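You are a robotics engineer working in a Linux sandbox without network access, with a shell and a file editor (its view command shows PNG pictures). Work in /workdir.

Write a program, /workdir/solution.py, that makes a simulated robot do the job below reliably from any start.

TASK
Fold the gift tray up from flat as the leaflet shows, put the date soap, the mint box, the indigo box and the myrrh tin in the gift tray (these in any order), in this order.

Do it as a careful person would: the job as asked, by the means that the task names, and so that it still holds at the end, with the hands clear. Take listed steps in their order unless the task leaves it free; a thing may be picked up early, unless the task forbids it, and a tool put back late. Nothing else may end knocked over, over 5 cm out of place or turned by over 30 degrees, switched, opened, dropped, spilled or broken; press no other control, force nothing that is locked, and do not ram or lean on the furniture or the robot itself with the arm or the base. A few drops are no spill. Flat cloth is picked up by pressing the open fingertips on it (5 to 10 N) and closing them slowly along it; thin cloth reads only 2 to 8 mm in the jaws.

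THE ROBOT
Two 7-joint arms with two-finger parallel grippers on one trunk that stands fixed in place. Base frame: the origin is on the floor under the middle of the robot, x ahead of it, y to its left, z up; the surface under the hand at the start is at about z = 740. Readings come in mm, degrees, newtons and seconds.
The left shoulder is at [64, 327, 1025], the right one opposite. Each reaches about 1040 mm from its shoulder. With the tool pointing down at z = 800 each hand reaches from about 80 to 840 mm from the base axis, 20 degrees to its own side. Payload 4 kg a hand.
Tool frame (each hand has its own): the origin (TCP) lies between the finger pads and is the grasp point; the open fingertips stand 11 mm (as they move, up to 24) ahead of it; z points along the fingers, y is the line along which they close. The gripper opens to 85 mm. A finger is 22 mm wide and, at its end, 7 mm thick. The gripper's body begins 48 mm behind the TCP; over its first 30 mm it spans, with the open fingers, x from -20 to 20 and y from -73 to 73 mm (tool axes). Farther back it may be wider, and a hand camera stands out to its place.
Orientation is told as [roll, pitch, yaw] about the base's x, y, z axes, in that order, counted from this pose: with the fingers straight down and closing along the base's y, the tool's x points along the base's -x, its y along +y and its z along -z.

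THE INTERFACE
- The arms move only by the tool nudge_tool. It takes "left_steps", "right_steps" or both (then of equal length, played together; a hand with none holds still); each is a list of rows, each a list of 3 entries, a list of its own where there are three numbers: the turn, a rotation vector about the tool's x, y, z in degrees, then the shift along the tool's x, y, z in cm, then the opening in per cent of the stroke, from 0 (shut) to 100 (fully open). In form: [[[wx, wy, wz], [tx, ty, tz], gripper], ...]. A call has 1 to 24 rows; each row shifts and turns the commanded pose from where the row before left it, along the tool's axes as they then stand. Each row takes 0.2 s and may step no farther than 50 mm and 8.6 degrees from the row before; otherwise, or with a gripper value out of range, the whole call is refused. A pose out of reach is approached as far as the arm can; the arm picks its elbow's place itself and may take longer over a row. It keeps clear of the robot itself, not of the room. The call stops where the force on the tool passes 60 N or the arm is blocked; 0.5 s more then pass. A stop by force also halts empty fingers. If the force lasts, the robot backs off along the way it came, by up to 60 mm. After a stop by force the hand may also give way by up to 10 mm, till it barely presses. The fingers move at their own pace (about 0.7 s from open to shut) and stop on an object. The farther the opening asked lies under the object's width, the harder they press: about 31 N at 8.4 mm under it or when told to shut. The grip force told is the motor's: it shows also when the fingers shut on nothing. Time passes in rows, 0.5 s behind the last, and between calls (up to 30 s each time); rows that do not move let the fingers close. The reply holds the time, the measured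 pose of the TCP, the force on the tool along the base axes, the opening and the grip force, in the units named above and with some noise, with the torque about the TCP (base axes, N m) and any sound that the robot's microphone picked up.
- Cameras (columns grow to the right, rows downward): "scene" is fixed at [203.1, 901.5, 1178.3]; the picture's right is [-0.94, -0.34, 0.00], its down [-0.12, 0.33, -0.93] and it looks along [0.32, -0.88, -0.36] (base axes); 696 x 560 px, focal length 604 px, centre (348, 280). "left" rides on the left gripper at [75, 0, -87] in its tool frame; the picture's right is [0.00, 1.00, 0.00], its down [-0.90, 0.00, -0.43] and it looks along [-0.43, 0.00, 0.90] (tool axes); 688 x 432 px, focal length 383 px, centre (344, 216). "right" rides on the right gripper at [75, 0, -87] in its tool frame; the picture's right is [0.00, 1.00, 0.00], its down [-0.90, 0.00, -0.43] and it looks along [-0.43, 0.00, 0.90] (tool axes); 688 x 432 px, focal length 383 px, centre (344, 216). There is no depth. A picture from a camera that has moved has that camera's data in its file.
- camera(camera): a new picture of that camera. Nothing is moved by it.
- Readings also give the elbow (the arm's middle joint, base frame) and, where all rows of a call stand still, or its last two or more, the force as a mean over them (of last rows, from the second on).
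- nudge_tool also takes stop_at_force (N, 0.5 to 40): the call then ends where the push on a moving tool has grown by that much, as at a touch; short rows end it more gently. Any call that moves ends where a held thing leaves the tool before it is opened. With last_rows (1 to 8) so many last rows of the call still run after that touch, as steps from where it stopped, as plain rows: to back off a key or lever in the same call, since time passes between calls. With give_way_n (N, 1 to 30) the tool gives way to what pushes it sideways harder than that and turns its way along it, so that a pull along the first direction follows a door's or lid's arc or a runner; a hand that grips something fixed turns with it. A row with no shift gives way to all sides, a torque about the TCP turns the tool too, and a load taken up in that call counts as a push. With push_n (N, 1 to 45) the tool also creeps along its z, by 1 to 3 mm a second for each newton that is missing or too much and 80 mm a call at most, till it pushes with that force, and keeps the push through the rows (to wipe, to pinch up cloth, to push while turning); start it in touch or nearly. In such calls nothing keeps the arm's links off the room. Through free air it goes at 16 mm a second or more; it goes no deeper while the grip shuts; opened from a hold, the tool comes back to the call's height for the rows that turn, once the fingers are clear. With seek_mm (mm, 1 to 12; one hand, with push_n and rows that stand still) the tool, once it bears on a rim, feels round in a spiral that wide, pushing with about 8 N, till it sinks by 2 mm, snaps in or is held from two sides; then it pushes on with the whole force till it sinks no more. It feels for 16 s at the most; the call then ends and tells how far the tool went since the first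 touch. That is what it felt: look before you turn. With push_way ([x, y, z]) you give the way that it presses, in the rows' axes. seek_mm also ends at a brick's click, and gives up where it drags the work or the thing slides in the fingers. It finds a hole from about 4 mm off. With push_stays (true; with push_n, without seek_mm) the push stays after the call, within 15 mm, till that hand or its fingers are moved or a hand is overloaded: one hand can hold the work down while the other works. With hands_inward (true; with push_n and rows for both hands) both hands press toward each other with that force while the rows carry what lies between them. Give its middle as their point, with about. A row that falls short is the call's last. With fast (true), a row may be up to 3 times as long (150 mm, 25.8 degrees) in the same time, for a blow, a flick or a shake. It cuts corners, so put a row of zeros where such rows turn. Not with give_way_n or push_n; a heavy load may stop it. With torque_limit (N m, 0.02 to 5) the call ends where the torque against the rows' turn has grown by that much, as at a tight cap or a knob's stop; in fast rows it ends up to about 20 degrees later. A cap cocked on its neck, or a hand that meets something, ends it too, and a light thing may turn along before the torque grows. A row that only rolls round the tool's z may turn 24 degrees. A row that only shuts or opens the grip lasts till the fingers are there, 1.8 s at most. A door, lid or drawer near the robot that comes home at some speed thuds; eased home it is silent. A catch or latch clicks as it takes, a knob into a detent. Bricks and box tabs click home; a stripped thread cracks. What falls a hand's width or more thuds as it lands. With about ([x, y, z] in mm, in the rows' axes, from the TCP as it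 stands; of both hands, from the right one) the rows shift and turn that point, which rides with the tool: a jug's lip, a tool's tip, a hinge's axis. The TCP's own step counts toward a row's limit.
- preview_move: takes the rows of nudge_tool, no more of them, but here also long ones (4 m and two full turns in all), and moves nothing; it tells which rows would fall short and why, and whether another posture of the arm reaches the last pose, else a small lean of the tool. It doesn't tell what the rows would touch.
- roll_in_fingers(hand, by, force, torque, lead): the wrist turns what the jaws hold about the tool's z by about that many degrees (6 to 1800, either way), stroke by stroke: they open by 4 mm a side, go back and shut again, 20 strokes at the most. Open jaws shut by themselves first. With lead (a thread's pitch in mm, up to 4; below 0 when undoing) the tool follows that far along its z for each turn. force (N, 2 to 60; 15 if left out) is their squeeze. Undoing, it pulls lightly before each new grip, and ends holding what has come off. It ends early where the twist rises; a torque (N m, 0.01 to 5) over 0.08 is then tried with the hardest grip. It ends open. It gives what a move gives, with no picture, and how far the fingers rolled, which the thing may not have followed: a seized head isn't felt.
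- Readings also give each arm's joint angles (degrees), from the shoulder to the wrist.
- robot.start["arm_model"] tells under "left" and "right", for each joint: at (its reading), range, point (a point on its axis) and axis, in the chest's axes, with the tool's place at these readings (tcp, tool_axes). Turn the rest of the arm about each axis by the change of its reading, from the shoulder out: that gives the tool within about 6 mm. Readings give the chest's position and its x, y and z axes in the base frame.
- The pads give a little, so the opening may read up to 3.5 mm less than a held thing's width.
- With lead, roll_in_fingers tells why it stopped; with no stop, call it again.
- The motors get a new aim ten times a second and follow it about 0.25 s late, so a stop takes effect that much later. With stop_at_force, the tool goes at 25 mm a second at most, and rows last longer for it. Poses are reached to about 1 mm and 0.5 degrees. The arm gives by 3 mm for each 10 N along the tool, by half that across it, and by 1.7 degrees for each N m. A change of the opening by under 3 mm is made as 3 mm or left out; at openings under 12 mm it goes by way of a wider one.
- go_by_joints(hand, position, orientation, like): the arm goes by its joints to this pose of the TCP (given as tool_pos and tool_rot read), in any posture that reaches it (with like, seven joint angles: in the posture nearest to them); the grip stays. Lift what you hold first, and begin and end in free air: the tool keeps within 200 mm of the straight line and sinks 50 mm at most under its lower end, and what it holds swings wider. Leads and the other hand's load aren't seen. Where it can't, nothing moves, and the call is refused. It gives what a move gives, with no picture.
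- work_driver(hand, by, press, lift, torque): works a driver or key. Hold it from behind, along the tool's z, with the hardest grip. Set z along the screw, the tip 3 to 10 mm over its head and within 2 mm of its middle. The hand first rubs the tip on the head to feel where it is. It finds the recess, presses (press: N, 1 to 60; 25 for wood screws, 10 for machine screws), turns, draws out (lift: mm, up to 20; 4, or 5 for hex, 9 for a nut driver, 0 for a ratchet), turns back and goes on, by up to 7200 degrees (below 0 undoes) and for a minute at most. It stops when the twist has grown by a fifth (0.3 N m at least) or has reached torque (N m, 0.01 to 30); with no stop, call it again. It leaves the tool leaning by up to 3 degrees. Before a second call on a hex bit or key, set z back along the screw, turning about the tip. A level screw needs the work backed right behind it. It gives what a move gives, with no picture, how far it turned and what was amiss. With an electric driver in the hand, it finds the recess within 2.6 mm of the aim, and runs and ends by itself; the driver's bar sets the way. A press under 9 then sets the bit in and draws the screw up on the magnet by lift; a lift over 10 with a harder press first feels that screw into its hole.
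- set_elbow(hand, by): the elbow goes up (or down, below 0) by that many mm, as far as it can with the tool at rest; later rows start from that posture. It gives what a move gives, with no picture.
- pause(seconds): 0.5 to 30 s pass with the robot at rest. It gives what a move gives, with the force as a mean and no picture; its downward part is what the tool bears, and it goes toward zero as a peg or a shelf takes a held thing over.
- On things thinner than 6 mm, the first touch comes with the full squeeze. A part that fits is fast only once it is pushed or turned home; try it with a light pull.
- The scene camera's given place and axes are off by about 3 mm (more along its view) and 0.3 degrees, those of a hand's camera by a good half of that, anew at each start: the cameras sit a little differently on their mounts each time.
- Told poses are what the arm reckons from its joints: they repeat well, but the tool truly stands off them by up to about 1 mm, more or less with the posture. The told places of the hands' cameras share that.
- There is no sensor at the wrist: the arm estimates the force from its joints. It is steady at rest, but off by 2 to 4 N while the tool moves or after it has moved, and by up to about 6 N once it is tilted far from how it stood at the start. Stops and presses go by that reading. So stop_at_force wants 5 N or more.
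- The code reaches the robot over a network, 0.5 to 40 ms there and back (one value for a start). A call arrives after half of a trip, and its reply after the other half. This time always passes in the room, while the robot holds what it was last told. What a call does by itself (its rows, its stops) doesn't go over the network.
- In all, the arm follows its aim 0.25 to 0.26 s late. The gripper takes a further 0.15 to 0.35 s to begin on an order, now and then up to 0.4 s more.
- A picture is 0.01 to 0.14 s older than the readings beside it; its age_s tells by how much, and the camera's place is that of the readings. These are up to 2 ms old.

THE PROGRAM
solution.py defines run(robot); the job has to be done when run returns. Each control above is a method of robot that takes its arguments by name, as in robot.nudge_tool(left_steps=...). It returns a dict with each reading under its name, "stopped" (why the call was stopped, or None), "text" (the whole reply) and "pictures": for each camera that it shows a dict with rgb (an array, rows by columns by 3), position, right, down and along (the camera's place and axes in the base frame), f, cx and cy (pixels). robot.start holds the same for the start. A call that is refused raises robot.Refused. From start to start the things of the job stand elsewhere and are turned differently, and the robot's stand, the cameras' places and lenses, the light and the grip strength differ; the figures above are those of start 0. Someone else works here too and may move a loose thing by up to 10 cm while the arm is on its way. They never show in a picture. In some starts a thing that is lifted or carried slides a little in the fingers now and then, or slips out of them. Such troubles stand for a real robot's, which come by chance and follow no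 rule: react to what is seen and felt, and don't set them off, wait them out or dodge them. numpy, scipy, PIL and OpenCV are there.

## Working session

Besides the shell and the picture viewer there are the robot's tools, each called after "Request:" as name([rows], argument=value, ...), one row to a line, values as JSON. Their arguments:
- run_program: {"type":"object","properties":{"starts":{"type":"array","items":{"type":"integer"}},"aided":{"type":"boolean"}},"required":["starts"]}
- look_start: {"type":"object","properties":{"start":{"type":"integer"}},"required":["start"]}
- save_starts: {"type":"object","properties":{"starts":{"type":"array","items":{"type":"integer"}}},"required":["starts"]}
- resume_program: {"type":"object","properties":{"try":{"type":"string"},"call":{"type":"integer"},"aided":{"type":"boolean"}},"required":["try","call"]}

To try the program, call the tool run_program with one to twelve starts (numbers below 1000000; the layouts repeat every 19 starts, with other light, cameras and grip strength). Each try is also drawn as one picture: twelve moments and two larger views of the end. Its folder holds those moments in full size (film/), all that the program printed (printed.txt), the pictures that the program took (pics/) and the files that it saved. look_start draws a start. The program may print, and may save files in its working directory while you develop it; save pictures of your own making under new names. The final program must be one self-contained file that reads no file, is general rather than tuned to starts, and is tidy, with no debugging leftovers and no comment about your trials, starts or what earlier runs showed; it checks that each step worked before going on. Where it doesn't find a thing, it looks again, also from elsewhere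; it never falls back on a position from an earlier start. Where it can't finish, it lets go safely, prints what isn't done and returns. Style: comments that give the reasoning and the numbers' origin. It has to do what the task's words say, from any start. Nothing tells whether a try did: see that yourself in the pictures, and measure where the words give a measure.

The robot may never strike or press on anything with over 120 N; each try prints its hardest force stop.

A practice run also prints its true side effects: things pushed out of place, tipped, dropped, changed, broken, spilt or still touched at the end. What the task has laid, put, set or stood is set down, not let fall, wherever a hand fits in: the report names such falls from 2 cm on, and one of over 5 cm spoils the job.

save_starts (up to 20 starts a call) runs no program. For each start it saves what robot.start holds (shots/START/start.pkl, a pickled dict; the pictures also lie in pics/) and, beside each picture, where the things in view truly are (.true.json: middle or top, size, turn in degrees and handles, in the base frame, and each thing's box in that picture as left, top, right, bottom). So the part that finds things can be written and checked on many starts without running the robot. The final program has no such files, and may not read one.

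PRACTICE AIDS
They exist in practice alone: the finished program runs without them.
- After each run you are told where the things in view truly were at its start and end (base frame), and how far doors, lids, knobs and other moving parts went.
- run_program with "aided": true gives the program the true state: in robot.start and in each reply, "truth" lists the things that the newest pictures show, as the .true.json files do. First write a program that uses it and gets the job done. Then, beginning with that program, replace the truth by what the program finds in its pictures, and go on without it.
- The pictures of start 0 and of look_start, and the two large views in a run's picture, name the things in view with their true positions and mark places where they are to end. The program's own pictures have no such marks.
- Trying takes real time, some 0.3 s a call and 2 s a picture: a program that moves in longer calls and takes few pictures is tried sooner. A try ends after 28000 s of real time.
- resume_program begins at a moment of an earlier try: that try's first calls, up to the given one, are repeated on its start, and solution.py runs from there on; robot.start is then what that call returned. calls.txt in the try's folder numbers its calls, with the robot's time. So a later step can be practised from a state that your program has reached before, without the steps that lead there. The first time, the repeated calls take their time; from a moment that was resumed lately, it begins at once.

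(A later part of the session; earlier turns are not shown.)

Request:
run_program(starts=[46,47,48,49,50,51,53,54,56], aided=true)

```text
start 46: the program ran to its end; ended at 991 s after 603 calls; force stops 0; side effects: none; picture: runs/046_start46/film.png
truly, at the start (base frame, mm): gift tray middle [519.0, -63.0, 741.0], turned -116.0 degrees; date soap middle [401.0, 200.0, 757.0], turned -48.0 degrees; gift tray inside top [523.0, -65.0, 742.0], turned -116.0 degrees; mint box middle [515.0, 238.0, 762.0], turned -16.0 degrees; indigo box middle [598.0, -353.0, 755.0], turned -132.0 degrees; myrrh tin middle [747.0, -254.0, 756.0], turned -82.0 degrees; gift tray right back ear middle [542.0, -222.0, 741.0], turned to 0.0 degrees (shut 90.0, open 0.0); gift tray left front ear middle [497.0, 96.0, 741.0], turned to 0.0 degrees (shut 90.0, open 0.0); gift tray right inner wall middle [436.0, -232.0, 741.0], turned to 0.0 degrees (shut 90.0, open 0.0); gift tray right wall top middle [448.0, -207.0, 741.0], turned to 0.0 degrees (shut 90.0, open 0.0); gift tray right outer wall middle [461.0, -182.0, 741.0], turned to 0.0 degrees (shut 90.0, open 0.0); gift tray left inner wall middle [603.0, 106.0, 741.0], turned to 0.0 degrees (shut 90.0, open 0.0); gift tray left wall top middle [590.0, 81.0, 741.0], turned to 0.0 degrees (shut 90.0, open 0.0); gift tray left outer wall middle [578.0, 55.0, 741.0], turned to 0.0 degrees (shut 90.0, open 0.0); gift tray back wall middle [602.0, -104.0, 741.0], turned to 0.0 degrees (shut 90.0, open 0.0); gift tray right front ear middle [379.0, -142.0, 741.0], turned to 0.0 degrees (shut 90.0, open 0.0)
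truly, at the end (base frame, mm): gift tray middle [473.0, 6.0, 741.0], turned -87.0 degrees; date soap middle [501.0, 48.0, 759.0], turned -87.0 degrees; gift tray inside top [477.0, 6.0, 742.0], turned -87.0 degrees; mint box middle [440.0, 46.0, 764.0], turned 3.0 degrees; indigo box middle [507.0, -35.0, 757.0], turned -87.0 degrees; myrrh tin middle [445.0, -38.0, 758.0], turned -78.0 degrees; gift tray left wall top middle [467.0, 109.0, 793.0], turned to 88.6 degrees (shut 90.0, open 0.0); gift tray right wall top middle [479.0, -98.0, 793.0], turned to 88.4 degrees (shut 90.0, open 0.0); gift tray left front ear middle [430.0, 107.0, 766.0], turned to 89.6 degrees (shut 90.0, open 0.0); gift tray left outer wall middle [467.0, 112.0, 767.0], turned to 89.5 degrees (shut 90.0, open 0.0); gift tray left inner wall middle [468.0, 106.0, 768.0], turned to 90.6 degrees (shut 90.0, open 0.0); gift tray right front ear middle [442.0, -100.0, 766.0], turned to 89.6 degrees (shut 90.0, open 0.0); gift tray right outer wall middle [479.0, -100.0, 767.0], turned to 89.5 degrees (shut 90.0, open 0.0); gift tray right inner wall middle [479.0, -95.0, 768.0], turned to 90.8 degrees (shut 90.0, open 0.0)
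truly, parts that move: gift tray right back ear turns from 90 (shut) to 0 (open) degrees: 0 at the start, -27.7 to 146 on the way, 89.6 at the end; gift tray left front ear turns from 90 (shut) to 0 (open) degrees: 0 at the start, -34.9 to 147.6 on the way, 89.6 at the end; gift tray right inner wall turns from 90 (shut) to 0 (open) degrees: 0 at the start, 0 to 107.7 on the way, 90.8 at the end; gift tray right wall top turns from 90 (shut) to 0 (open) degrees: 0 at the start, 0 to 103.3 on the way, 88.4 at the end; gift tray right outer wall turns from 90 (shut) to 0 (open) degrees: 0 at the start, 0 to 90.9 on the way, 89.5 at the end; gift tray left inner wall turns from 90 (shut) to 0 (open) degrees: 0 at the start, -0.6 to 105.5 on the way, 90.6 at the end; gift tray left wall top turns from 90 (shut) to 0 (open) degrees: 0 at the start, 0 to 103.9 on the way, 88.6 at the end; gift tray left outer wall turns from 90 (shut) to 0 (open) degrees: 0 at the start, 0 to 90.5 on the way, 89.5 at the end
bring the blank to the table's edge: the mint box is not between the fingers
close the right end: the right hand met something at [474. -81. 815.]
The tray is folded and packed.

start 47: the program ran to its end; ended at 1027 s after 604 calls; force stops 0; side effects: none; picture: runs/046_start47/film.png
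truly, at the start (base frame, mm): gift tray middle [573.0, 94.0, 741.0], turned -85.0 degrees; date soap middle [578.0, 492.0, 757.0], turned 111.0 degrees; gift tray inside top [576.0, 94.0, 742.0], turned -85.0 degrees; mint box middle [380.0, 494.0, 762.0], turned 22.0 degrees; indigo box middle [730.0, -66.0, 755.0], turned -158.0 degrees; myrrh tin middle [557.0, -197.0, 756.0], turned -151.0 degrees; gift tray right inner wall middle [590.0, -94.0, 741.0], turned to 0.0 degrees (shut 90.0, open 0.0); gift tray right wall top middle [587.0, -66.0, 741.0], turned to 0.0 degrees (shut 90.0, open 0.0); gift tray right front ear middle [494.0, -47.0, 741.0], turned to 0.0 degrees (shut 90.0, open 0.0); gift tray right outer wall middle [585.0, -38.0, 741.0], turned to 0.0 degrees (shut 90.0, open 0.0); gift tray right back ear middle [675.0, -30.0, 741.0], turned to 0.0 degrees (shut 90.0, open 0.0); gift tray front wall middle [481.0, 85.0, 741.0], turned to 0.0 degrees (shut 90.0, open 0.0); gift tray left inner wall middle [555.0, 281.0, 741.0], turned to 0.0 degrees (shut 90.0, open 0.0); gift tray left wall top middle [558.0, 253.0, 741.0], turned to 0.0 degrees (shut 90.0, open 0.0); gift tray back wall middle [664.0, 102.0, 741.0], turned to 0.0 degrees (shut 90.0, open 0.0); gift tray left front ear middle [470.0, 218.0, 741.0], turned to 0.0 degrees (shut 90.0, open 0.0)
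truly, at the end (base frame, mm): gift tray middle [464.0, 13.0, 741.0], turned -82.0 degrees; date soap middle [489.0, 59.0, 759.0], turned 98.0 degrees; gift tray inside top [468.0, 13.0, 742.0], turned -82.0 degrees; mint box middle [428.0, 50.0, 764.0], turned 8.0 degrees; indigo box middle [500.0, -24.0, 757.0], turned -172.0 degrees; myrrh tin middle [438.0, -34.0, 758.0], turned -142.0 degrees; gift tray left wall top middle [450.0, 115.0, 793.0], turned to 88.4 degrees (shut 90.0, open 0.0); gift tray right wall top middle [479.0, -90.0, 793.0], turned to 88.7 degrees (shut 90.0, open 0.0); gift tray left front ear middle [413.0, 110.0, 766.0], turned to 89.6 degrees (shut 90.0, open 0.0); gift tray left outer wall middle [449.0, 118.0, 767.0], turned to 89.5 degrees (shut 90.0, open 0.0); gift tray left inner wall middle [450.0, 112.0, 768.0], turned to 90.8 degrees (shut 90.0, open 0.0); gift tray left back ear middle [486.0, 120.0, 766.0], turned to 89.6 degrees (shut 90.0, open 0.0); gift tray right front ear middle [442.0, -95.0, 766.0], turned to 89.6 degrees (shut 90.0, open 0.0)
truly, parts that move: gift tray right inner wall turns from 90 (shut) to 0 (open) degrees: 0 at the start, -0.5 to 97.7 on the way, 90.5 at the end; gift tray right wall top turns from 90 (shut) to 0 (open) degrees: 0 at the start, -0.1 to 101.3 on the way, 88.7 at the end; gift tray right front ear turns from 90 (shut) to 0 (open) degrees: 0 at the start, -36.2 to 151.8 on the way, 89.6 at the end; gift tray right outer wall turns from 90 (shut) to 0 (open) degrees: 0 at the start, 0 to 90.8 on the way, 89.5 at the end; gift tray right back ear turns from 90 (shut) to 0 (open) degrees: 0 at the start, -27.3 to 140.9 on the way, 89.6 at the end; gift tray front wall turns from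 90 (shut) to 0 (open) degrees: 0 at the start, 0 to 151.8 on the way, 89.3 at the end; gift tray left inner wall turns from 90 (shut) to 0 (open) degrees: 0 at the start, -0.5 to 96.6 on the way, 90.8 at the end; gift tray left wall top turns from 90 (shut) to 0 (open) degrees: 0 at the start, 0 to 103.9 on the way, 88.4 at the end
bring the blank to the table's edge: it slipped out of the fingers
The tray is folded and packed.

start 48: the program ran to its end; ended at 828 s after 463 calls; force stops 0; side effects: none; picture: runs/046_start48/film.png
truly, at the start (base frame, mm): gift tray middle [428.0, -67.0, 741.0], turned -85.0 degrees; date soap middle [495.0, 238.0, 757.0], turned 50.0 degrees; gift tray inside top [432.0, -67.0, 742.0], turned -85.0 degrees; mint box middle [334.0, 251.0, 762.0], turned -35.0 degrees; indigo box middle [630.0, -288.0, 755.0], turned 143.0 degrees; myrrh tin middle [413.0, -368.0, 756.0], turned -63.0 degrees; gift tray right inner wall middle [444.0, -255.0, 741.0], turned to 0.0 degrees (shut 90.0, open 0.0); gift tray left back ear middle [506.0, 73.0, 741.0], turned to 0.0 degrees (shut 90.0, open 0.0); gift tray left inner wall middle [412.0, 120.0, 741.0], turned to 0.0 degrees (shut 90.0, open 0.0); gift tray right wall top middle [441.0, -227.0, 741.0], turned to 0.0 degrees (shut 90.0, open 0.0); gift tray left wall top middle [414.0, 93.0, 741.0], turned to 0.0 degrees (shut 90.0, open 0.0); gift tray right outer wall middle [439.0, -199.0, 741.0], turned to 0.0 degrees (shut 90.0, open 0.0); gift tray left outer wall middle [416.0, 64.0, 741.0], turned to 0.0 degrees (shut 90.0, open 0.0); gift tray right back ear middle [529.0, -192.0, 741.0], turned to 0.0 degrees (shut 90.0, open 0.0); gift tray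 right front ear middle [349.0, -207.0, 741.0], turned to 0.0 degrees (shut 90.0, open 0.0); gift tray left front ear middle [326.0, 57.0, 741.0], turned to 0.0 degrees (shut 90.0, open 0.0)
truly, at the end (base frame, mm): gift tray middle [392.0, 1.0, 741.0], turned -87.0 degrees; date soap middle [420.0, 44.0, 759.0], turned 92.0 degrees; gift tray inside top [396.0, 1.0, 742.0], turned -87.0 degrees; mint box middle [361.0, 40.0, 764.0], turned 3.0 degrees; indigo box middle [425.0, -41.0, 757.0], turned -177.0 degrees; myrrh tin middle [364.0, -45.0, 758.0], turned -60.0 degrees; gift tray left wall top middle [387.0, 104.0, 793.0], turned to 88.5 degrees (shut 90.0, open 0.0); gift tray right wall top middle [397.0, -103.0, 793.0], turned to 89.3 degrees (shut 90.0, open 0.0); gift tray left outer wall middle [387.0, 106.0, 767.0], turned to 89.5 degrees (shut 90.0, open 0.0); gift tray right outer wall middle [397.0, -105.0, 767.0], turned to 89.5 degrees (shut 90.0, open 0.0); gift tray left inner wall middle [387.0, 101.0, 768.0], turned to 90.7 degrees (shut 90.0, open 0.0); gift tray right front ear middle [360.0, -105.0, 766.0], turned to 89.6 degrees (shut 90.0, open 0.0); gift tray right inner wall middle [397.0, -100.0, 768.0], turned to 89.9 degrees (shut 90.0, open 0.0); gift tray left front ear middle [350.0, 102.0, 766.0], turned to 89.6 degrees (shut 90.0, open 0.0); gift tray left back ear middle [424.0, 106.0, 766.0], turned to 89.6 degrees (shut 90.0, open 0.0)
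truly, parts that move: gift tray right inner wall turns from 90 (shut) to 0 (open) degrees: 0 at the start, 0 to 102.4 on the way, 89.9 at the end; gift tray left back ear turns from 90 (shut) to 0 (open) degrees: 0 at the start, -27.2 to 147.2 on the way, 89.6 at the end; gift tray left inner wall turns from 90 (shut) to 0 (open) degrees: 0 at the start, -0.5 to 97.8 on the way, 90.7 at the end; gift tray right wall top turns from 90 (shut) to 0 (open) degrees: 0 at the start, 0 to 103.5 on the way, 89.3 at the end; gift tray left wall top turns from 90 (shut) to 0 (open) degrees: 0 at the start, 0 to 103.7 on the way, 88.5 at the end; gift tray right outer wall turns from 90 (shut) to 0 (open) degrees: 0 at the start, 0 to 90.4 on the way, 89.5 at the end; gift tray left outer wall turns from 90 (shut) to 0 (open) degrees: 0 at the start, 0 to 90.5 on the way, 89.5 at the end; gift tray right back ear turns from 90 (shut) to 0 (open) degrees: 0 at the start, -27.2 to 139.5 on the way, 89.6 at the end
The tray is folded and packed.

start 49: the program ran to its end; ended at 817 s after 457 calls; force stops 0; side effects: none; picture: runs/046_start49/film.png
truly, at the start (base frame, mm): gift tray middle [407.0, -12.0, 741.0], turned -54.0 degrees; date soap middle [484.0, 187.0, 757.0], turned 24.0 degrees; gift tray inside top [410.0, -10.0, 742.0], turned -54.0 degrees; mint box middle [287.0, 224.0, 762.0], turned -169.0 degrees; indigo box middle [508.0, -349.0, 755.0], turned -129.0 degrees; myrrh tin middle [296.0, -398.0, 756.0], turned 124.0 degrees; gift tray right inner wall middle [518.0, -164.0, 741.0], turned to 0.0 degrees (shut 90.0, open 0.0); gift tray right front ear middle [412.0, -173.0, 741.0], turned to 0.0 degrees (shut 90.0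, open 0.0); gift tray right wall top middle [502.0, -142.0, 741.0], turned to 0.0 degrees (shut 90.0, open 0.0); gift tray left back ear middle [401.0, 148.0, 741.0], turned to 0.0 degrees (shut 90.0, open 0.0); gift tray right outer wall middle [485.0, -119.0, 741.0], turned to 0.0 degrees (shut 90.0, open 0.0); gift tray left outer wall middle [329.0, 94.0, 741.0], turned to 0.0 degrees (shut 90.0, open 0.0); gift tray left wall top middle [312.0, 117.0, 741.0], turned to 0.0 degrees (shut 90.0, open 0.0); gift tray back wall middle [481.0, 42.0, 741.0], turned to 0.0 degrees (shut 90.0, open 0.0); gift tray left inner wall middle [295.0, 139.0, 741.0], turned to 0.0 degrees (shut 90.0, open 0.0); leaflet middle [686.0, 67.0, 873.0], turned -82.0 degrees
truly, at the end (base frame, mm): gift tray middle [389.0, -8.0, 741.0], turned -91.0 degrees; date soap middle [421.0, 33.0, 759.0], turned -1.0 degrees; gift tray inside top [393.0, -9.0, 742.0], turned -91.0 degrees; mint box middle [358.0, 34.0, 764.0], turned 179.0 degrees; indigo box middle [419.0, -52.0, 757.0], turned -91.0 degrees; myrrh tin middle [358.0, -51.0, 758.0], turned 123.0 degrees; gift tray right wall top middle [387.0, -112.0, 793.0], turned to 88.1 degrees (shut 90.0, open 0.0); gift tray left wall top middle [390.0, 95.0, 793.0], turned to 88.4 degrees (shut 90.0, open 0.0); gift tray right outer wall middle [387.0, -115.0, 767.0], turned to 89.5 degrees (shut 90.0, open 0.0); gift tray right inner wall middle [387.0, -109.0, 768.0], turned to 91.1 degrees (shut 90.0, open 0.0); gift tray right front ear middle [350.0, -112.0, 766.0], turned to 89.6 degrees (shut 90.0, open 0.0); gift tray right back ear middle [424.0, -113.0, 766.0], turned to 89.6 degrees (shut 90.0, open 0.0); gift tray left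 outer wall middle [390.0, 98.0, 767.0], turned to 89.5 degrees (shut 90.0, open 0.0); gift tray left inner wall middle [390.0, 92.0, 768.0], turned to 90.8 degrees (shut 90.0, open 0.0); gift tray left front ear middle [353.0, 96.0, 766.0], turned to 89.6 degrees (shut 90.0, open 0.0); gift tray left back ear middle [427.0, 95.0, 766.0], turned to 89.6 degrees (shut 90.0, open 0.0)
truly, parts that move: gift tray right inner wall turns from 90 (shut) to 0 (open) degrees: 0 at the start, 0 to 105.9 on the way, 91.1 at the end; gift tray right front ear turns from 90 (shut) to 0 (open) degrees: 0 at the start, -30.6 to 150.7 on the way, 89.6 at the end; gift tray right wall top turns from 90 (shut) to 0 (open) degrees: 0 at the start, 0 to 103.3 on the way, 88.1 at the end; gift tray left back ear turns from 90 (shut) to 0 (open) degrees: 0 at the start, -27.7 to 145.7 on the way, 89.6 at the end; gift tray right outer wall turns from 90 (shut) to 0 (open) degrees: 0 at the start, 0 to 90.5 on the way, 89.5 at the end; gift tray left outer wall turns from 90 (shut) to 0 (open) degrees: 0 at the start, -0.1 to 90.5 on the way, 89.5 at the end; gift tray left wall top turns from 90 (shut) to 0 (open) degrees: 0 at the start, 0 to 104 on the way, 88.4 at the end; gift tray back wall turns from 90 (shut) to 0 (open) degrees: 0 at the start, 0 to 149.8 on the way, 89.3 at the end
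The tray is folded and packed.

start 50: the program ran to its end; ended at 757 s after 431 calls; force stops 0; side effects: none; picture: runs/046_start50/film.png
truly, at the start (base frame, mm): gift tray middle [427.0, -37.0, 741.0], turned -86.0 degrees; date soap middle [363.0, 244.0, 757.0], turned 7.0 degrees; gift tray inside top [431.0, -37.0, 742.0], turned -86.0 degrees; mint box middle [527.0, 226.0, 762.0], turned 10.0 degrees; indigo box middle [521.0, -366.0, 755.0], turned 8.0 degrees; myrrh tin middle [672.0, -286.0, 756.0], turned -109.0 degrees; gift tray right inner wall middle [441.0, -225.0, 741.0], turned to 0.0 degrees (shut 90.0, open 0.0); gift tray right wall top middle [439.0, -197.0, 741.0], turned to 0.0 degrees (shut 90.0, open 0.0); gift tray right back ear middle [527.0, -163.0, 741.0], turned to 0.0 degrees (shut 90.0, open 0.0); gift tray left back ear middle [508.0, 102.0, 741.0], turned to 0.0 degrees (shut 90.0, open 0.0); gift tray left inner wall middle [414.0, 151.0, 741.0], turned to 0.0 degrees (shut 90.0, open 0.0); gift tray right outer wall middle [437.0, -169.0, 741.0], turned to 0.0 degrees (shut 90.0, open 0.0); gift tray left wall top middle [416.0, 123.0, 741.0], turned to 0.0 degrees (shut 90.0, open 0.0); gift tray left outer wall middle [418.0, 95.0, 741.0], turned to 0.0 degrees (shut 90.0, open 0.0); gift tray right front ear middle [346.0, -176.0, 741.0], turned to 0.0 degrees (shut 90.0, open 0.0); gift tray back wall middle [519.0, -30.0, 741.0], turned to 0.0 degrees (shut 90.0, open 0.0)
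truly, at the end (base frame, mm): gift tray middle [413.0, 10.0, 741.0], turned -84.0 degrees; date soap middle [440.0, 54.0, 759.0], turned 6.0 degrees; gift tray inside top [417.0, 10.0, 742.0], turned -84.0 degrees; mint box middle [378.0, 49.0, 764.0], turned 6.0 degrees; indigo box middle [449.0, -29.0, 757.0], turned 6.0 degrees; myrrh tin middle [386.0, -35.0, 758.0], turned -104.0 degrees; gift tray left wall top middle [402.0, 113.0, 793.0], turned to 88.4 degrees (shut 90.0, open 0.0); gift tray right wall top middle [424.0, -94.0, 793.0], turned to 88.5 degrees (shut 90.0, open 0.0); gift tray left outer wall middle [402.0, 115.0, 767.0], turned to 89.5 degrees (shut 90.0, open 0.0); gift tray left inner wall middle [402.0, 110.0, 768.0], turned to 90.8 degrees (shut 90.0, open 0.0); gift tray left front ear middle [365.0, 109.0, 766.0], turned to 89.6 degrees (shut 90.0, open 0.0); gift tray left back ear middle [439.0, 117.0, 766.0], turned to 89.6 degrees (shut 90.0, open 0.0); gift tray right front ear middle [387.0, -97.0, 766.0], turned to 89.6 degrees (shut 90.0, open 0.0); gift tray right outer wall middle [424.0, -96.0, 767.0], turned to 89.5 degrees (shut 90.0, open 0.0); gift tray right inner wall middle [424.0, -91.0, 768.0], turned to 90.7 degrees (shut 90.0, open 0.0)
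truly, parts that move: gift tray right inner wall turns from 90 (shut) to 0 (open) degrees: 0 at the start, 0 to 105.3 on the way, 90.7 at the end; gift tray right wall top turns from 90 (shut) to 0 (open) degrees: 0 at the start, 0 to 103.7 on the way, 88.5 at the end; gift tray right back ear turns from 90 (shut) to 0 (open) degrees: 0 at the start, -27.7 to 142 on the way, 89.6 at the end; gift tray left back ear turns from 90 (shut) to 0 (open) degrees: 0 at the start, -27.7 to 145.3 on the way, 89.6 at the end; gift tray left inner wall turns from 90 (shut) to 0 (open) degrees: 0 at the start, 0 to 105.4 on the way, 90.8 at the end; gift tray right outer wall turns from 90 (shut) to 0 (open) degrees: 0 at the start, 0 to 90.7 on the way, 89.5 at the end; gift tray left wall top turns from 90 (shut) to 0 (open) degrees: 0 at the start, 0 to 104 on the way, 88.4 at the end; gift tray left outer wall turns from 90 (shut) to 0 (open) degrees: 0 at the start, 0 to 90.5 on the way, 89.5 at the end
The tray is folded and packed.

start 51: the program ran to its end; ended at 745 s after 407 calls; force stops 0; side effects: none; picture: runs/046_start51/film.png
truly, at the start (base frame, mm): gift tray middle [478.0, 60.0, 741.0], turned -46.0 degrees; date soap middle [461.0, 331.0, 757.0], turned -23.0 degrees; gift tray inside top [481.0, 63.0, 742.0], turned -46.0 degrees; mint box middle [630.0, 154.0, 762.0], turned -109.0 degrees; indigo box middle [640.0, -190.0, 755.0], turned -86.0 degrees; myrrh tin middle [610.0, -304.0, 756.0], turned -128.0 degrees; gift tray right front ear middle [505.0, -98.0, 741.0], turned to 0.0 degrees (shut 90.0, open 0.0); gift tray left outer wall middle [387.0, 155.0, 741.0], turned to 0.0 degrees (shut 90.0, open 0.0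); gift tray left back ear middle [452.0, 219.0, 741.0], turned to 0.0 degrees (shut 90.0, open 0.0); gift tray left wall top middle [367.0, 176.0, 741.0], turned to 0.0 degrees (shut 90.0, open 0.0); gift tray left inner wall middle [348.0, 196.0, 741.0], turned to 0.0 degrees (shut 90.0, open 0.0); gift tray right inner wall middle [608.0, -76.0, 741.0], turned to 0.0 degrees (shut 90.0, open 0.0); gift tray right wall top middle [589.0, -56.0, 741.0], turned to 0.0 degrees (shut 90.0, open 0.0); gift tray right outer wall middle [569.0, -35.0, 741.0], turned to 0.0 degrees (shut 90.0, open 0.0); gift tray back wall middle [545.0, 124.0, 741.0], turned to 0.0 degrees (shut 90.0, open 0.0); gift tray left front ear middle [321.0, 93.0, 741.0], turned to 0.0 degrees (shut 90.0, open 0.0)
truly, at the end (base frame, mm): gift tray middle [396.0, 17.0, 741.0], turned -81.0 degrees; date soap middle [419.0, 64.0, 759.0], turned 9.0 degrees; gift tray inside top [400.0, 18.0, 742.0], turned -81.0 degrees; mint box middle [359.0, 56.0, 764.0], turned -81.0 degrees; indigo box middle [432.0, -18.0, 757.0], turned -81.0 degrees; myrrh tin middle [372.0, -29.0, 758.0], turned -118.0 degrees; gift tray left wall top middle [379.0, 120.0, 793.0], turned to 88.4 degrees (shut 90.0, open 0.0); gift tray right wall top middle [412.0, -85.0, 793.0], turned to 88.9 degrees (shut 90.0, open 0.0); gift tray left outer wall middle [379.0, 122.0, 767.0], turned to 89.5 degrees (shut 90.0, open 0.0); gift tray left back ear middle [416.0, 125.0, 766.0], turned to 89.6 degrees (shut 90.0, open 0.0); gift tray left inner wall middle [380.0, 117.0, 768.0], turned to 90.8 degrees (shut 90.0, open 0.0); gift tray left front ear middle [343.0, 114.0, 766.0], turned to 89.6 degrees (shut 90.0,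 open 0.0); gift tray right front ear middle [375.0, -91.0, 766.0], turned to 89.6 degrees (shut 90.0, open 0.0); gift tray right outer wall middle [412.0, -87.0, 767.0], turned to 89.5 degrees (shut 90.0, open 0.0); gift tray right inner wall middle [411.0, -82.0, 768.0], turned to 90.3 degrees (shut 90.0, open 0.0)
truly, parts that move: gift tray right front ear turns from 90 (shut) to 0 (open) degrees: 0 at the start, -27.7 to 155.7 on the way, 89.6 at the end; gift tray left outer wall turns from 90 (shut) to 0 (open) degrees: 0 at the start, 0 to 90.5 on the way, 89.5 at the end; gift tray left back ear turns from 90 (shut) to 0 (open) degrees: 0 at the start, -27.7 to 145.1 on the way, 89.6 at the end; gift tray left wall top turns from 90 (shut) to 0 (open) degrees: 0 at the start, 0 to 103.9 on the way, 88.4 at the end; gift tray left inner wall turns from 90 (shut) to 0 (open) degrees: 0 at the start, 0 to 105 on the way, 90.8 at the end; gift tray right inner wall turns from 90 (shut) to 0 (open) degrees: 0 at the start, -0.2 to 98.2 on the way, 90.3 at the end; gift tray right wall top turns from 90 (shut) to 0 (open) degrees: 0 at the start, 0 to 103.3 on the way, 88.9 at the end; gift tray right outer wall turns from 90 (shut) to 0 (open) degrees: 0 at the start, -0.1 to 90.8 on the way, 89.5 at the end
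The tray is folded and packed.

start 53: the program ran to its end; ended at 730 s after 401 calls; force stops 0; side effects: none; picture: runs/046_start53/film.png
truly, at the start (base frame, mm): gift tray middle [559.0, -31.0, 741.0], turned -92.0 degrees; date soap middle [620.0, 257.0, 757.0], turned -129.0 degrees; gift tray inside top [563.0, -31.0, 742.0], turned -92.0 degrees; mint box middle [424.0, 388.0, 762.0], turned -97.0 degrees; indigo box middle [515.0, -325.0, 755.0], turned 132.0 degrees; myrrh tin middle [651.0, -351.0, 756.0], turned -28.0 degrees; gift tray right inner wall middle [554.0, -219.0, 741.0], turned to 0.0 degrees (shut 90.0, open 0.0); gift tray right wall top middle [555.0, -191.0, 741.0], turned to 0.0 degrees (shut 90.0, open 0.0); gift tray right front ear middle [465.0, -161.0, 741.0], turned to 0.0 degrees (shut 90.0, open 0.0); gift tray right outer wall middle [555.0, -163.0, 741.0], turned to 0.0 degrees (shut 90.0, open 0.0); gift tray right back ear middle [646.0, -166.0, 741.0], turned to 0.0 degrees (shut 90.0, open 0.0); gift tray front wall middle [467.0, -28.0, 741.0], turned to 0.0 degrees (shut 90.0, open 0.0); gift tray left front ear middle [473.0, 105.0, 741.0], turned to 0.0 degrees (shut 90.0, open 0.0); gift tray back wall middle [651.0, -33.0, 741.0], turned to 0.0 degrees (shut 90.0, open 0.0); gift tray left inner wall middle [565.0, 157.0, 741.0], turned to 0.0 degrees (shut 90.0, open 0.0); gift tray left wall top middle [564.0, 130.0, 741.0], turned to 0.0 degrees (shut 90.0, open 0.0)
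truly, at the end (base frame, mm): gift tray middle [448.0, 12.0, 741.0], turned -82.0 degrees; date soap middle [473.0, 60.0, 759.0], turned -81.0 degrees; gift tray inside top [452.0, 13.0, 742.0], turned -82.0 degrees; mint box middle [411.0, 50.0, 764.0], turned -82.0 degrees; indigo box middle [484.0, -25.0, 757.0], turned 98.0 degrees; myrrh tin middle [424.0, -34.0, 758.0], turned -20.0 degrees; gift tray left wall top middle [433.0, 115.0, 793.0], turned to 88.9 degrees (shut 90.0, open 0.0); gift tray right wall top middle [463.0, -91.0, 793.0], turned to 88.7 degrees (shut 90.0, open 0.0); gift tray left outer wall middle [433.0, 117.0, 767.0], turned to 89.5 degrees (shut 90.0, open 0.0); gift tray left front ear middle [396.0, 109.0, 766.0], turned to 89.6 degrees (shut 90.0, open 0.0); gift tray left inner wall middle [433.0, 112.0, 768.0], turned to 90.3 degrees (shut 90.0, open 0.0); gift tray left back ear middle [470.0, 120.0, 766.0], turned to 89.6 degrees (shut 90.0, open 0.0); gift tray right front ear middle [426.0, -96.0, 766.0], turned to 89.6 degrees (shut 90.0, open 0.0); gift tray right outer wall middle [463.0, -93.0, 767.0], turned to 89.5 degrees (shut 90.0, open 0.0)
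truly, parts that move: gift tray right inner wall turns from 90 (shut) to 0 (open) degrees: 0 at the start, -0.2 to 105.6 on the way, 90.5 at the end; gift tray right wall top turns from 90 (shut) to 0 (open) degrees: 0 at the start, -0.4 to 102.2 on the way, 88.7 at the end; gift tray right front ear turns from 90 (shut) to 0 (open) degrees: 0 at the start, -38 to 151.6 on the way, 89.6 at the end; gift tray right outer wall turns from 90 (shut) to 0 (open) degrees: 0 at the start, 0 to 90.8 on the way, 89.5 at the end; gift tray right back ear turns from 90 (shut) to 0 (open) degrees: 0 at the start, -27.7 to 142.2 on the way, 89.6 at the end; gift tray front wall turns from 90 (shut) to 0 (open) degrees: 0 at the start, 0 to 152.1 on the way, 89.3 at the end; gift tray left front ear turns from 90 (shut) to 0 (open) degrees: 0 at the start, -38 to 146.8 on the way, 89.6 at the end; gift tray back wall turns from 90 (shut) to 0 (open) degrees: 0 at the start, 0 to 149.7 on the way, 89.3 at the end
The tray is folded and packed.

start 54: the program ran to its end; ended at 806 s after 456 calls; force stops 0; side effects: none; picture: runs/046_start54/film.png
truly, at the start (base frame, mm): gift tray middle [404.0, -79.0, 741.0], turned 100.0 degrees; date soap middle [609.0, 241.0, 757.0], turned 96.0 degrees; gift tray inside top [400.0, -80.0, 742.0], turned 100.0 degrees; mint box middle [521.0, 173.0, 762.0], turned -29.0 degrees; indigo box middle [605.0, -453.0, 755.0], turned 131.0 degrees; myrrh tin middle [401.0, -538.0, 756.0], turned -32.0 degrees; gift tray left inner wall middle [437.0, -265.0, 741.0], turned to 0.0 degrees (shut 90.0, open 0.0); gift tray right outer wall middle [381.0, 50.0, 741.0], turned to 0.0 degrees (shut 90.0, open 0.0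); gift tray left wall top middle [432.0, -237.0, 741.0], turned to 0.0 degrees (shut 90.0, open 0.0); gift tray right wall top middle [376.0, 78.0, 741.0], turned to 0.0 degrees (shut 90.0, open 0.0); gift tray left outer wall middle [427.0, -209.0, 741.0], turned to 0.0 degrees (shut 90.0, open 0.0); gift tray right inner wall middle [371.0, 106.0, 741.0], turned to 0.0 degrees (shut 90.0, open 0.0); gift tray right back ear middle [291.0, 35.0, 741.0], turned to 0.0 degrees (shut 90.0, open 0.0); gift tray right front ear middle [470.0, 67.0, 741.0], turned to 0.0 degrees (shut 90.0, open 0.0); gift tray left front ear middle [516.0, -194.0, 741.0], turned to 0.0 degrees (shut 90.0, open 0.0); gift tray left back ear middle [338.0, -226.0, 741.0], turned to 0.0 degrees (shut 90.0, open 0.0)
truly, at the end (base frame, mm): gift tray middle [390.0, -14.0, 741.0], turned 85.0 degrees; date soap middle [424.0, 25.0, 759.0], turned 85.0 degrees; gift tray inside top [386.0, -14.0, 742.0], turned 85.0 degrees; mint box middle [363.0, 31.0, 764.0], turned -6.0 degrees; indigo box middle [605.0, -453.0, 755.0], turned 131.0 degrees; myrrh tin middle [401.0, -538.0, 756.0], turned -32.0 degrees; gift tray left wall top middle [380.0, -118.0, 793.0], turned to 87.3 degrees (shut 90.0, open 0.0); gift tray right wall top middle [399.0, 89.0, 793.0], turned to 87.3 degrees (shut 90.0, open 0.0); gift tray left outer wall middle [379.0, -120.0, 767.0], turned to 89.5 degrees (shut 90.0, open 0.0); gift tray left inner wall middle [380.0, -115.0, 768.0], turned to 91.9 degrees (shut 90.0, open 0.0); gift tray left front ear middle [417.0, -121.0, 766.0], turned to 89.6 degrees (shut 90.0, open 0.0); gift tray left back ear middle [343.0, -114.0, 766.0], turned to 89.6 degrees (shut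 90.0, open 0.0); gift tray right outer wall middle [400.0, 91.0, 767.0], turned to 89.5 degrees (shut 90.0, open 0.0); gift tray right back ear middle [362.0, 92.0, 766.0], turned to 89.6 degrees (shut 90.0, open 0.0); gift tray right inner wall middle [399.0, 86.0, 768.0], turned to 91.9 degrees (shut 90.0, open 0.0); gift tray right front ear middle [436.0, 85.0, 766.0], turned to 89.6 degrees (shut 90.0, open 0.0)
truly, parts that move: gift tray left inner wall turns from 90 (shut) to 0 (open) degrees: 0 at the start, 0 to 96.1 on the way, 91.9 at the end; gift tray right outer wall turns from 90 (shut) to 0 (open) degrees: 0 at the start, 0 to 90.4 on the way, 89.5 at the end; gift tray left wall top turns from 90 (shut) to 0 (open) degrees: 0 at the start, 0 to 103 on the way, 87.3 at the end; gift tray right wall top turns from 90 (shut) to 0 (open) degrees: 0 at the start, 0 to 103.7 on the way, 87.3 at the end; gift tray left outer wall turns from 90 (shut) to 0 (open) degrees: 0 at the start, -0.1 to 90.4 on the way, 89.5 at the end; gift tray right inner wall turns from 90 (shut) to 0 (open) degrees: 0 at the start, 0 to 96.3 on the way, 91.9 at the end; gift tray right back ear turns from 90 (shut) to 0 (open) degrees: 0 at the start, -47.7 to 151.7 on the way, 89.6 at the end; gift tray right front ear turns from 90 (shut) to 0 (open) degrees: 0 at the start, -45.9 to 142.8 on the way, 89.6 at the end
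close the right end: the end flap stays flat
pack the indigo box: the right hand does not reach [ 605. -452.  891.]
pack the indigo box: the right hand does not reach [ 606. -452.  891.]
pack the indigo box: the right hand does not reach [ 606. -453.  891.]
pack the indigo box: the right hand does not reach [ 605. -452.  891.]
pack the indigo box: the right hand does not reach [ 605. -453.  891.]
Not done: pack the indigo box; pack the myrrh tin; check the packing

start 56: the program ran to its end; ended at 826 s after 454 calls; force stops 0; side effects: none; picture: runs/046_start56/film.png
truly, at the start (base frame, mm): gift tray middle [598.0, 83.0, 741.0], turned -95.0 degrees; date soap middle [439.0, 107.0, 757.0], turned -42.0 degrees; gift tray inside top [602.0, 82.0, 742.0], turned -95.0 degrees; mint box middle [626.0, 362.0, 762.0], turned 174.0 degrees; indigo box middle [548.0, -230.0, 755.0], turned -54.0 degrees; myrrh tin middle [664.0, -205.0, 756.0], turned -44.0 degrees; gift tray right inner wall middle [582.0, -105.0, 741.0], turned to 0.0 degrees (shut 90.0, open 0.0); gift tray left inner wall middle [614.0, 270.0, 741.0], turned to 0.0 degrees (shut 90.0, open 0.0); gift tray right wall top middle [584.0, -77.0, 741.0], turned to 0.0 degrees (shut 90.0, open 0.0); gift tray right front ear middle [497.0, -42.0, 741.0], turned to 0.0 degrees (shut 90.0, open 0.0); gift tray left wall top middle [612.0, 242.0, 741.0], turned to 0.0 degrees (shut 90.0, open 0.0); gift tray left front ear middle [519.0, 222.0, 741.0], turned to 0.0 degrees (shut 90.0, open 0.0); gift tray right outer wall middle [587.0, -49.0, 741.0], turned to 0.0 degrees (shut 90.0, open 0.0); gift tray left outer wall middle [609.0, 214.0, 741.0], turned to 0.0 degrees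 (shut 90.0, open 0.0); gift tray right back ear middle [677.0, -57.0, 741.0], turned to 0.0 degrees (shut 90.0, open 0.0); gift tray left back ear middle [699.0, 207.0, 741.0], turned to 0.0 degrees (shut 90.0, open 0.0)
truly, at the end (base frame, mm): gift tray middle [472.0, 5.0, 741.0], turned -88.0 degrees; date soap middle [502.0, 49.0, 759.0], turned 2.0 degrees; gift tray inside top [476.0, 6.0, 742.0], turned -88.0 degrees; mint box middle [441.0, 46.0, 764.0], turned -178.0 degrees; indigo box middle [505.0, -36.0, 757.0], turned -88.0 degrees; myrrh tin middle [443.0, -39.0, 758.0], turned -43.0 degrees; gift tray left wall top middle [469.0, 109.0, 793.0], turned to 88.8 degrees (shut 90.0, open 0.0); gift tray right wall top middle [476.0, -98.0, 793.0], turned to 88.6 degrees (shut 90.0, open 0.0); gift tray left front ear middle [432.0, 108.0, 766.0], turned to 89.6 degrees (shut 90.0, open 0.0); gift tray left outer wall middle [469.0, 111.0, 767.0], turned to 89.5 degrees (shut 90.0, open 0.0); gift tray right front ear middle [439.0, -99.0, 766.0], turned to 89.6 degrees (shut 90.0, open 0.0); gift tray left inner wall middle [469.0, 106.0, 768.0], turned to 90.4 degrees (shut 90.0, open 0.0); gift tray right outer wall middle [476.0, -101.0, 767.0], turned to 89.5 degrees (shut 90.0, open 0.0); gift tray right inner wall middle [476.0, -95.0, 768.0], turned to 90.6 degrees (shut 90.0, open 0.0)
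truly, parts that move: gift tray right inner wall turns from 90 (shut) to 0 (open) degrees: 0 at the start, 0 to 105.2 on the way, 90.6 at the end; gift tray left inner wall turns from 90 (shut) to 0 (open) degrees: 0 at the start, -0.3 to 105.9 on the way, 90.4 at the end; gift tray right wall top turns from 90 (shut) to 0 (open) degrees: 0 at the start, 0 to 103 on the way, 88.6 at the end; gift tray right front ear turns from 90 (shut) to 0 (open) degrees: 0 at the start, -35.4 to 153.5 on the way, 89.6 at the end; gift tray left wall top turns from 90 (shut) to 0 (open) degrees: 0 at the start, 0 to 103.9 on the way, 88.8 at the end; gift tray left front ear turns from 90 (shut) to 0 (open) degrees: 0 at the start, -35.4 to 145.5 on the way, 89.6 at the end; gift tray right outer wall turns from 90 (shut) to 0 (open) degrees: 0 at the start, 0 to 90.5 on the way, 89.5 at the end; gift tray left outer wall turns from 90 (shut) to 0 (open) degrees: 0 at the start, 0 to 90.6 on the way, 89.5 at the end
close the left end: the left hand met something at [469.  91. 815.]
The tray is folded and packed.
```

```bash
cd /workdir && tail -40 runs/046_start54/log.txt | cut -c1-250; tail -30 runs/046_start54/calls.txt | cut -c1-250
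```

```text
[343 648s] pinched 2.4 | x=388 y=-18 yaw=-4 o+=87 i-=92 e-+=89 e++=90 o-=90 t-=87 e--=90 e+-=90 | F [ 0  2 -1] [ 0 -1 21]
[351 664s] track w-=102/87 o-=90/90 t-=90/87 i-=90/92 e--=90/90 e-+=85 w+=84/89 o+=23 t+=51/47 e+-=90/90 e++=85/83 x=385.1/389 y=-15.5/-18 yaw=-6.8/-5 q=0.92 e=0.4,0.6
[355 679s] rolled | x=389 y=-18 yaw=-5 t+=104 i+=53 o+=90 e-+=90 e++=90 i-=92 o-=90 t-=87 e--=90 e+-=90 | F [-2 -5 -2] [ 0 -1 21]
[356 680s] squeeze 20 20.4 | x=389 y=-18 yaw=-5 i+=57 t+=104 o+=90 e-+=90 e++=90 i-=92 o-=90 t-=87 e--=90 e+-=90 | F [ 0 -4  2] [ 0 -1 21]
[357 681s] squeeze 16 18.0 | x=389 y=-18 yaw=-5 i+=63 t+=100 o+=89 e-+=90 e++=90 i-=92 o-=90 t-=87 e--=90 e+-=90 | F [-1 -7  3] [ 0 -1 21]
[358 682s] squeeze 13 15.9 | x=389 y=-17 yaw=-5 i+=75 t+=91 o+=89 e-+=90 e++=90 i-=92 o-=90 t-=87 e--=90 e+-=90 | F [-2 -6  2] [ 0 -1 21]
[359 683s] squeeze 11 12.3 | x=389 y=-17 yaw=-5 i+=93 t+=79 o+=89 e-+=90 e++=90 i-=92 o-=90 t-=87 e--=90 e+-=90 | F [-1 -5 -1] [ 0 -1 21]
[360 685s] squeeze 9 11.1 | x=389 y=-16 yaw=-5 t+=83 i+=96 o+=90 e-+=90 e++=90 i-=92 o-=90 t-=87 e--=90 e+-=90 | F [-1 -2 -2] [ 0 -1 21]
[361 686s] squeeze 6 6.9 | x=389 y=-16 yaw=-5 t+=84 i+=96 o+=90 e-+=90 e++=90 i-=92 o-=90 t-=87 e--=90 e+-=90 | F [-2 -3 -4] [ 0 -1 21]
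[362 687s] squeeze 0 6.9 | x=389 y=-14 yaw=-5 t+=85 i+=96 o+=90 e-+=90 e++=90 i-=92 o-=90 t-=87 e--=90 e+-=90 | F [ 0 -4 -2] [ 0 -1 21]
   TEXT 364 heard: click, click
[367 694s] pressed 2 | x=390 y=-14 yaw=-5 t+=87 i+=92 o+=90 i-=92 o-=90 e-+=90 e++=90 t-=87 e--=90 e+-=90 | F [2 1 1] [ 0 -1 21]
[372 697s] track w-=102/89 o-=90/90 t-=90/87 i-=90/92 e--=90/90 e-+=90 w+=85/89 o+=87/90 t+=90/87 i+=90/92 e+-=90/90 e++=90 x=385.4/390 y=-13.5/-14 yaw=-5.5/-5 q=0.93 e=0.2,0.3
[378 704s] track w-=101 o-=90/90 t-=90/87 i-=90/92 e--=90/90 e-+=90/90 w+=86 o+=90/90 t+=90/87 i+=90/92 e+-=90/90 e++=90/90 x=385.2/390 y=-12.0/-14 yaw=-5.6/-5 q=0.95 e=0.4,0.4
[378 704s] survey date 608,241 1.00 mint 530,316 0.97 indi 605,-452 1.00 myrr 399,-537 1.00
[380 707s] close look date soap [609.7 241.8  96. ] [609.0, 241.0, 757.0] 96.0 0 [5.6 0. ]
[383 713s] gripped date soap 55 54.9 28.1 | x=390 y=-14 yaw=-5 e++=90 o+=90 t+=87 i+=92 e-+=90 w+=89 w-=89 t-=87 e+-=90 | F [-1 -1  2] [0 2 1]
[387 718s] track w-=102/89 o-=90 t-=90/87 i-=90/92 e--=90/90 e-+=90/90 w+=90/89 o+=90/90 t+=90/87 i+=90/92 e+-=90 e++=90/90 x=390.2/390 y=-13.9/-14 yaw=-5.4/-5 q=0.73 e=0.4,0.2
[390 724s] set down 0.6 54.9 28.7 | x=390 y=-14 yaw=-5 w+=89 e++=90 i+=92 o+=90 t+=87 e-+=90 w-=89 e+-=90 i-=92 t-=87 | F [ 1  2 -1] [0 2 1]
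[396 730s] track w-=101 o-=90/90 t-=90/87 i-=90/92 e--=90/90 e-+=90/90 w+=86 o+=90/90 t+=90/87 i+=90/92 e+-=90/90 e++=90/90 x=385.6/390 y=-11.3/-14 yaw=-5.3/-5 q=0.96 e=0.4,0.4
[396 730s] survey mint 530,317 0.97 indi 605,-452 1.00 myrr 399,-537 1.00
[398 733s] close look mint box [530.5 316.3 -29.4] [530.0, 316.0, 762.0] -29.0 0 [-28.   0.]
[401 738s] gripped mint box 42 39.9 17.1 | x=390 y=-14 yaw=-5 e++=90 o+=90 t+=87 i+=92 e-+=90 w+=89 w-=89 t-=87 o-=90 | F [-2  0  2] [0 2 1]
[404 743s] track w-=102/89 o-=90 t-=90/87 i-=90/92 e--=90/90 e-+=90/90 w+=90/89 o+=90/90 t+=90/87 i+=90/92 e+-=90 e++=90/90 x=390.3/390 y=-14.3/-14 yaw=-5.6/-5 q=0.82 e=0.4,0.2
[407 748s] set down -0.1 39.9 16.8 | x=390 y=-14 yaw=-5 w-=89 e-+=90 i+=92 t+=87 o+=90 e++=90 w+=89 e--=90 i-=92 t-=87 | F [1 0 4] [0 2 1]
[413 753s] track w-=101 o-=90/90 t-=90/87 i-=90/92 e--=90/90 e-+=90/90 w+=88 o+=90/90 t+=90/87 i+=90/92 e+-=90/90 e++=90/90 x=387.4/390 y=-11.9/-14 yaw=-5.6/-5 q=0.99 e=0.4,0.4
[413 753s] survey indi 605,-452 1.00 myrr 399,-537 1.00
[416 757s] trouble pack the indigo box the right hand does not reach [ 605. -452.  891.] | x=390 y=-14 yaw=-5 e+-=90 t-=87 o-=90 i-=92 t+=87 e--=90 o+=90 e-+=90 i+=92 | F [-2  0 -1] [3 1 1]
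[422 763s] track w-=101 o-=90/90 t-=90/87 i-=90/92 e--=90/90 e-+=90/90 w+=88 o+=90/90 t+=90/87 i+=90/92 e+-=90/90 e++=90/90 x=387.5/390 y=-12.0/-14 yaw=-5.7/-5 q=0.99 e=0.4,0.4
[422 763s] survey indi 606,-452 1.00 myrr 399,-537 1.00
[425 768s] trouble pack the indigo box the right hand does not reach [ 606. -452.  891.] | x=390 y=-14 yaw=-5 e+-=90 t-=87 o-=90 i-=92 t+=87 e--=90 o+=90 e-+=90 i+=92 | F [ 0  1 -2] [1 1 0]
[431 774s] track w-=101 o-=90/90 t-=90/87 i-=90/92 e--=90/90 e-+=90/90 w+=88 o+=90/90 t+=90/87 i+=90/92 e+-=90/90 e++=90/90 x=387.6/390 y=-12.1/-14 yaw=-5.7/-5 q=0.99 e=0.4,0.4
[431 774s] survey indi 606,-453 1.00 myrr 399,-537 1.00
[434 778s] trouble pack the indigo box the right hand does not reach [ 606. -453.  891.] | x=390 y=-14 yaw=-5 e+-=90 t-=87 o-=90 i-=92 t+=87 e--=90 o+=90 e-+=90 i+=92 | F [ 0  1 -1] [2 1 1]
[440 785s] track w-=101 o-=90/90 t-=90/87 i-=90/92 e--=90/90 e-+=90/90 w+=88 o+=90/90 t+=90/87 i+=90/92 e+-=90/90 e++=90/90 x=387.0/390 y=-11.6/-14 yaw=-5.7/-5 q=0.99 e=0.4,0.4
[440 785s] survey indi 605,-452 1.00 myrr 399,-537 1.00
[443 789s] trouble pack the indigo box the right hand does not reach [ 605. -452.  891.] | x=390 y=-14 yaw=-5 e+-=90 t-=87 o-=90 i-=92 t+=87 e--=90 o+=90 e-+=90 i+=92 | F [-2  0  1] [1 2 0]
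[449 795s] track w-=101 o-=90/90 t-=90/87 i-=90/92 e--=90/90 e-+=90/90 w+=88 o+=90/90 t+=90/87 i+=90/92 e+-=90/90 e++=90/90 x=387.2/390 y=-12.1/-14 yaw=-5.7/-5 q=0.99 e=0.4,0.3
[449 795s] survey indi 605,-453 1.00 myrr 399,-538 1.00
[452 800s] trouble pack the indigo box the right hand does not reach [ 605. -453.  891.] | x=390 y=-14 yaw=-5 e+-=90 t-=87 o-=90 i-=92 t+=87 e--=90 o+=90 e-+=90 i+=92 | F [-1 -1  1] [ 0  1 -1]
427 769.9 s pause
428 772.0 s nudge_tool
429 774.0 s go_by_joints
430 774.0 s camera
431 774.0 s camera
432 777.1 s nudge_tool
433 777.8 s nudge_tool
434 778.5 s nudge_tool
435 779.5 s pause
436 780.5 s pause
437 782.6 s nudge_tool
438 784.6 s go_by_joints
439 784.6 s camera
440 784.7 s camera
441 787.6 s nudge_tool
442 788.4 s nudge_tool
443 789.0 s nudge_tool
444 790.1 s pause
445 791.1 s pause
446 793.2 s nudge_tool
447 795.0 s go_by_joints
448 795.0 s camera
449 795.1 s camera
450 798.1 s nudge_tool
451 798.8 s nudge_tool
452 799.5 s nudge_tool
453 800.6 s pause
454 801.6 s pause
455 803.7 s nudge_tool
456 805.5 s go_by_joints
```

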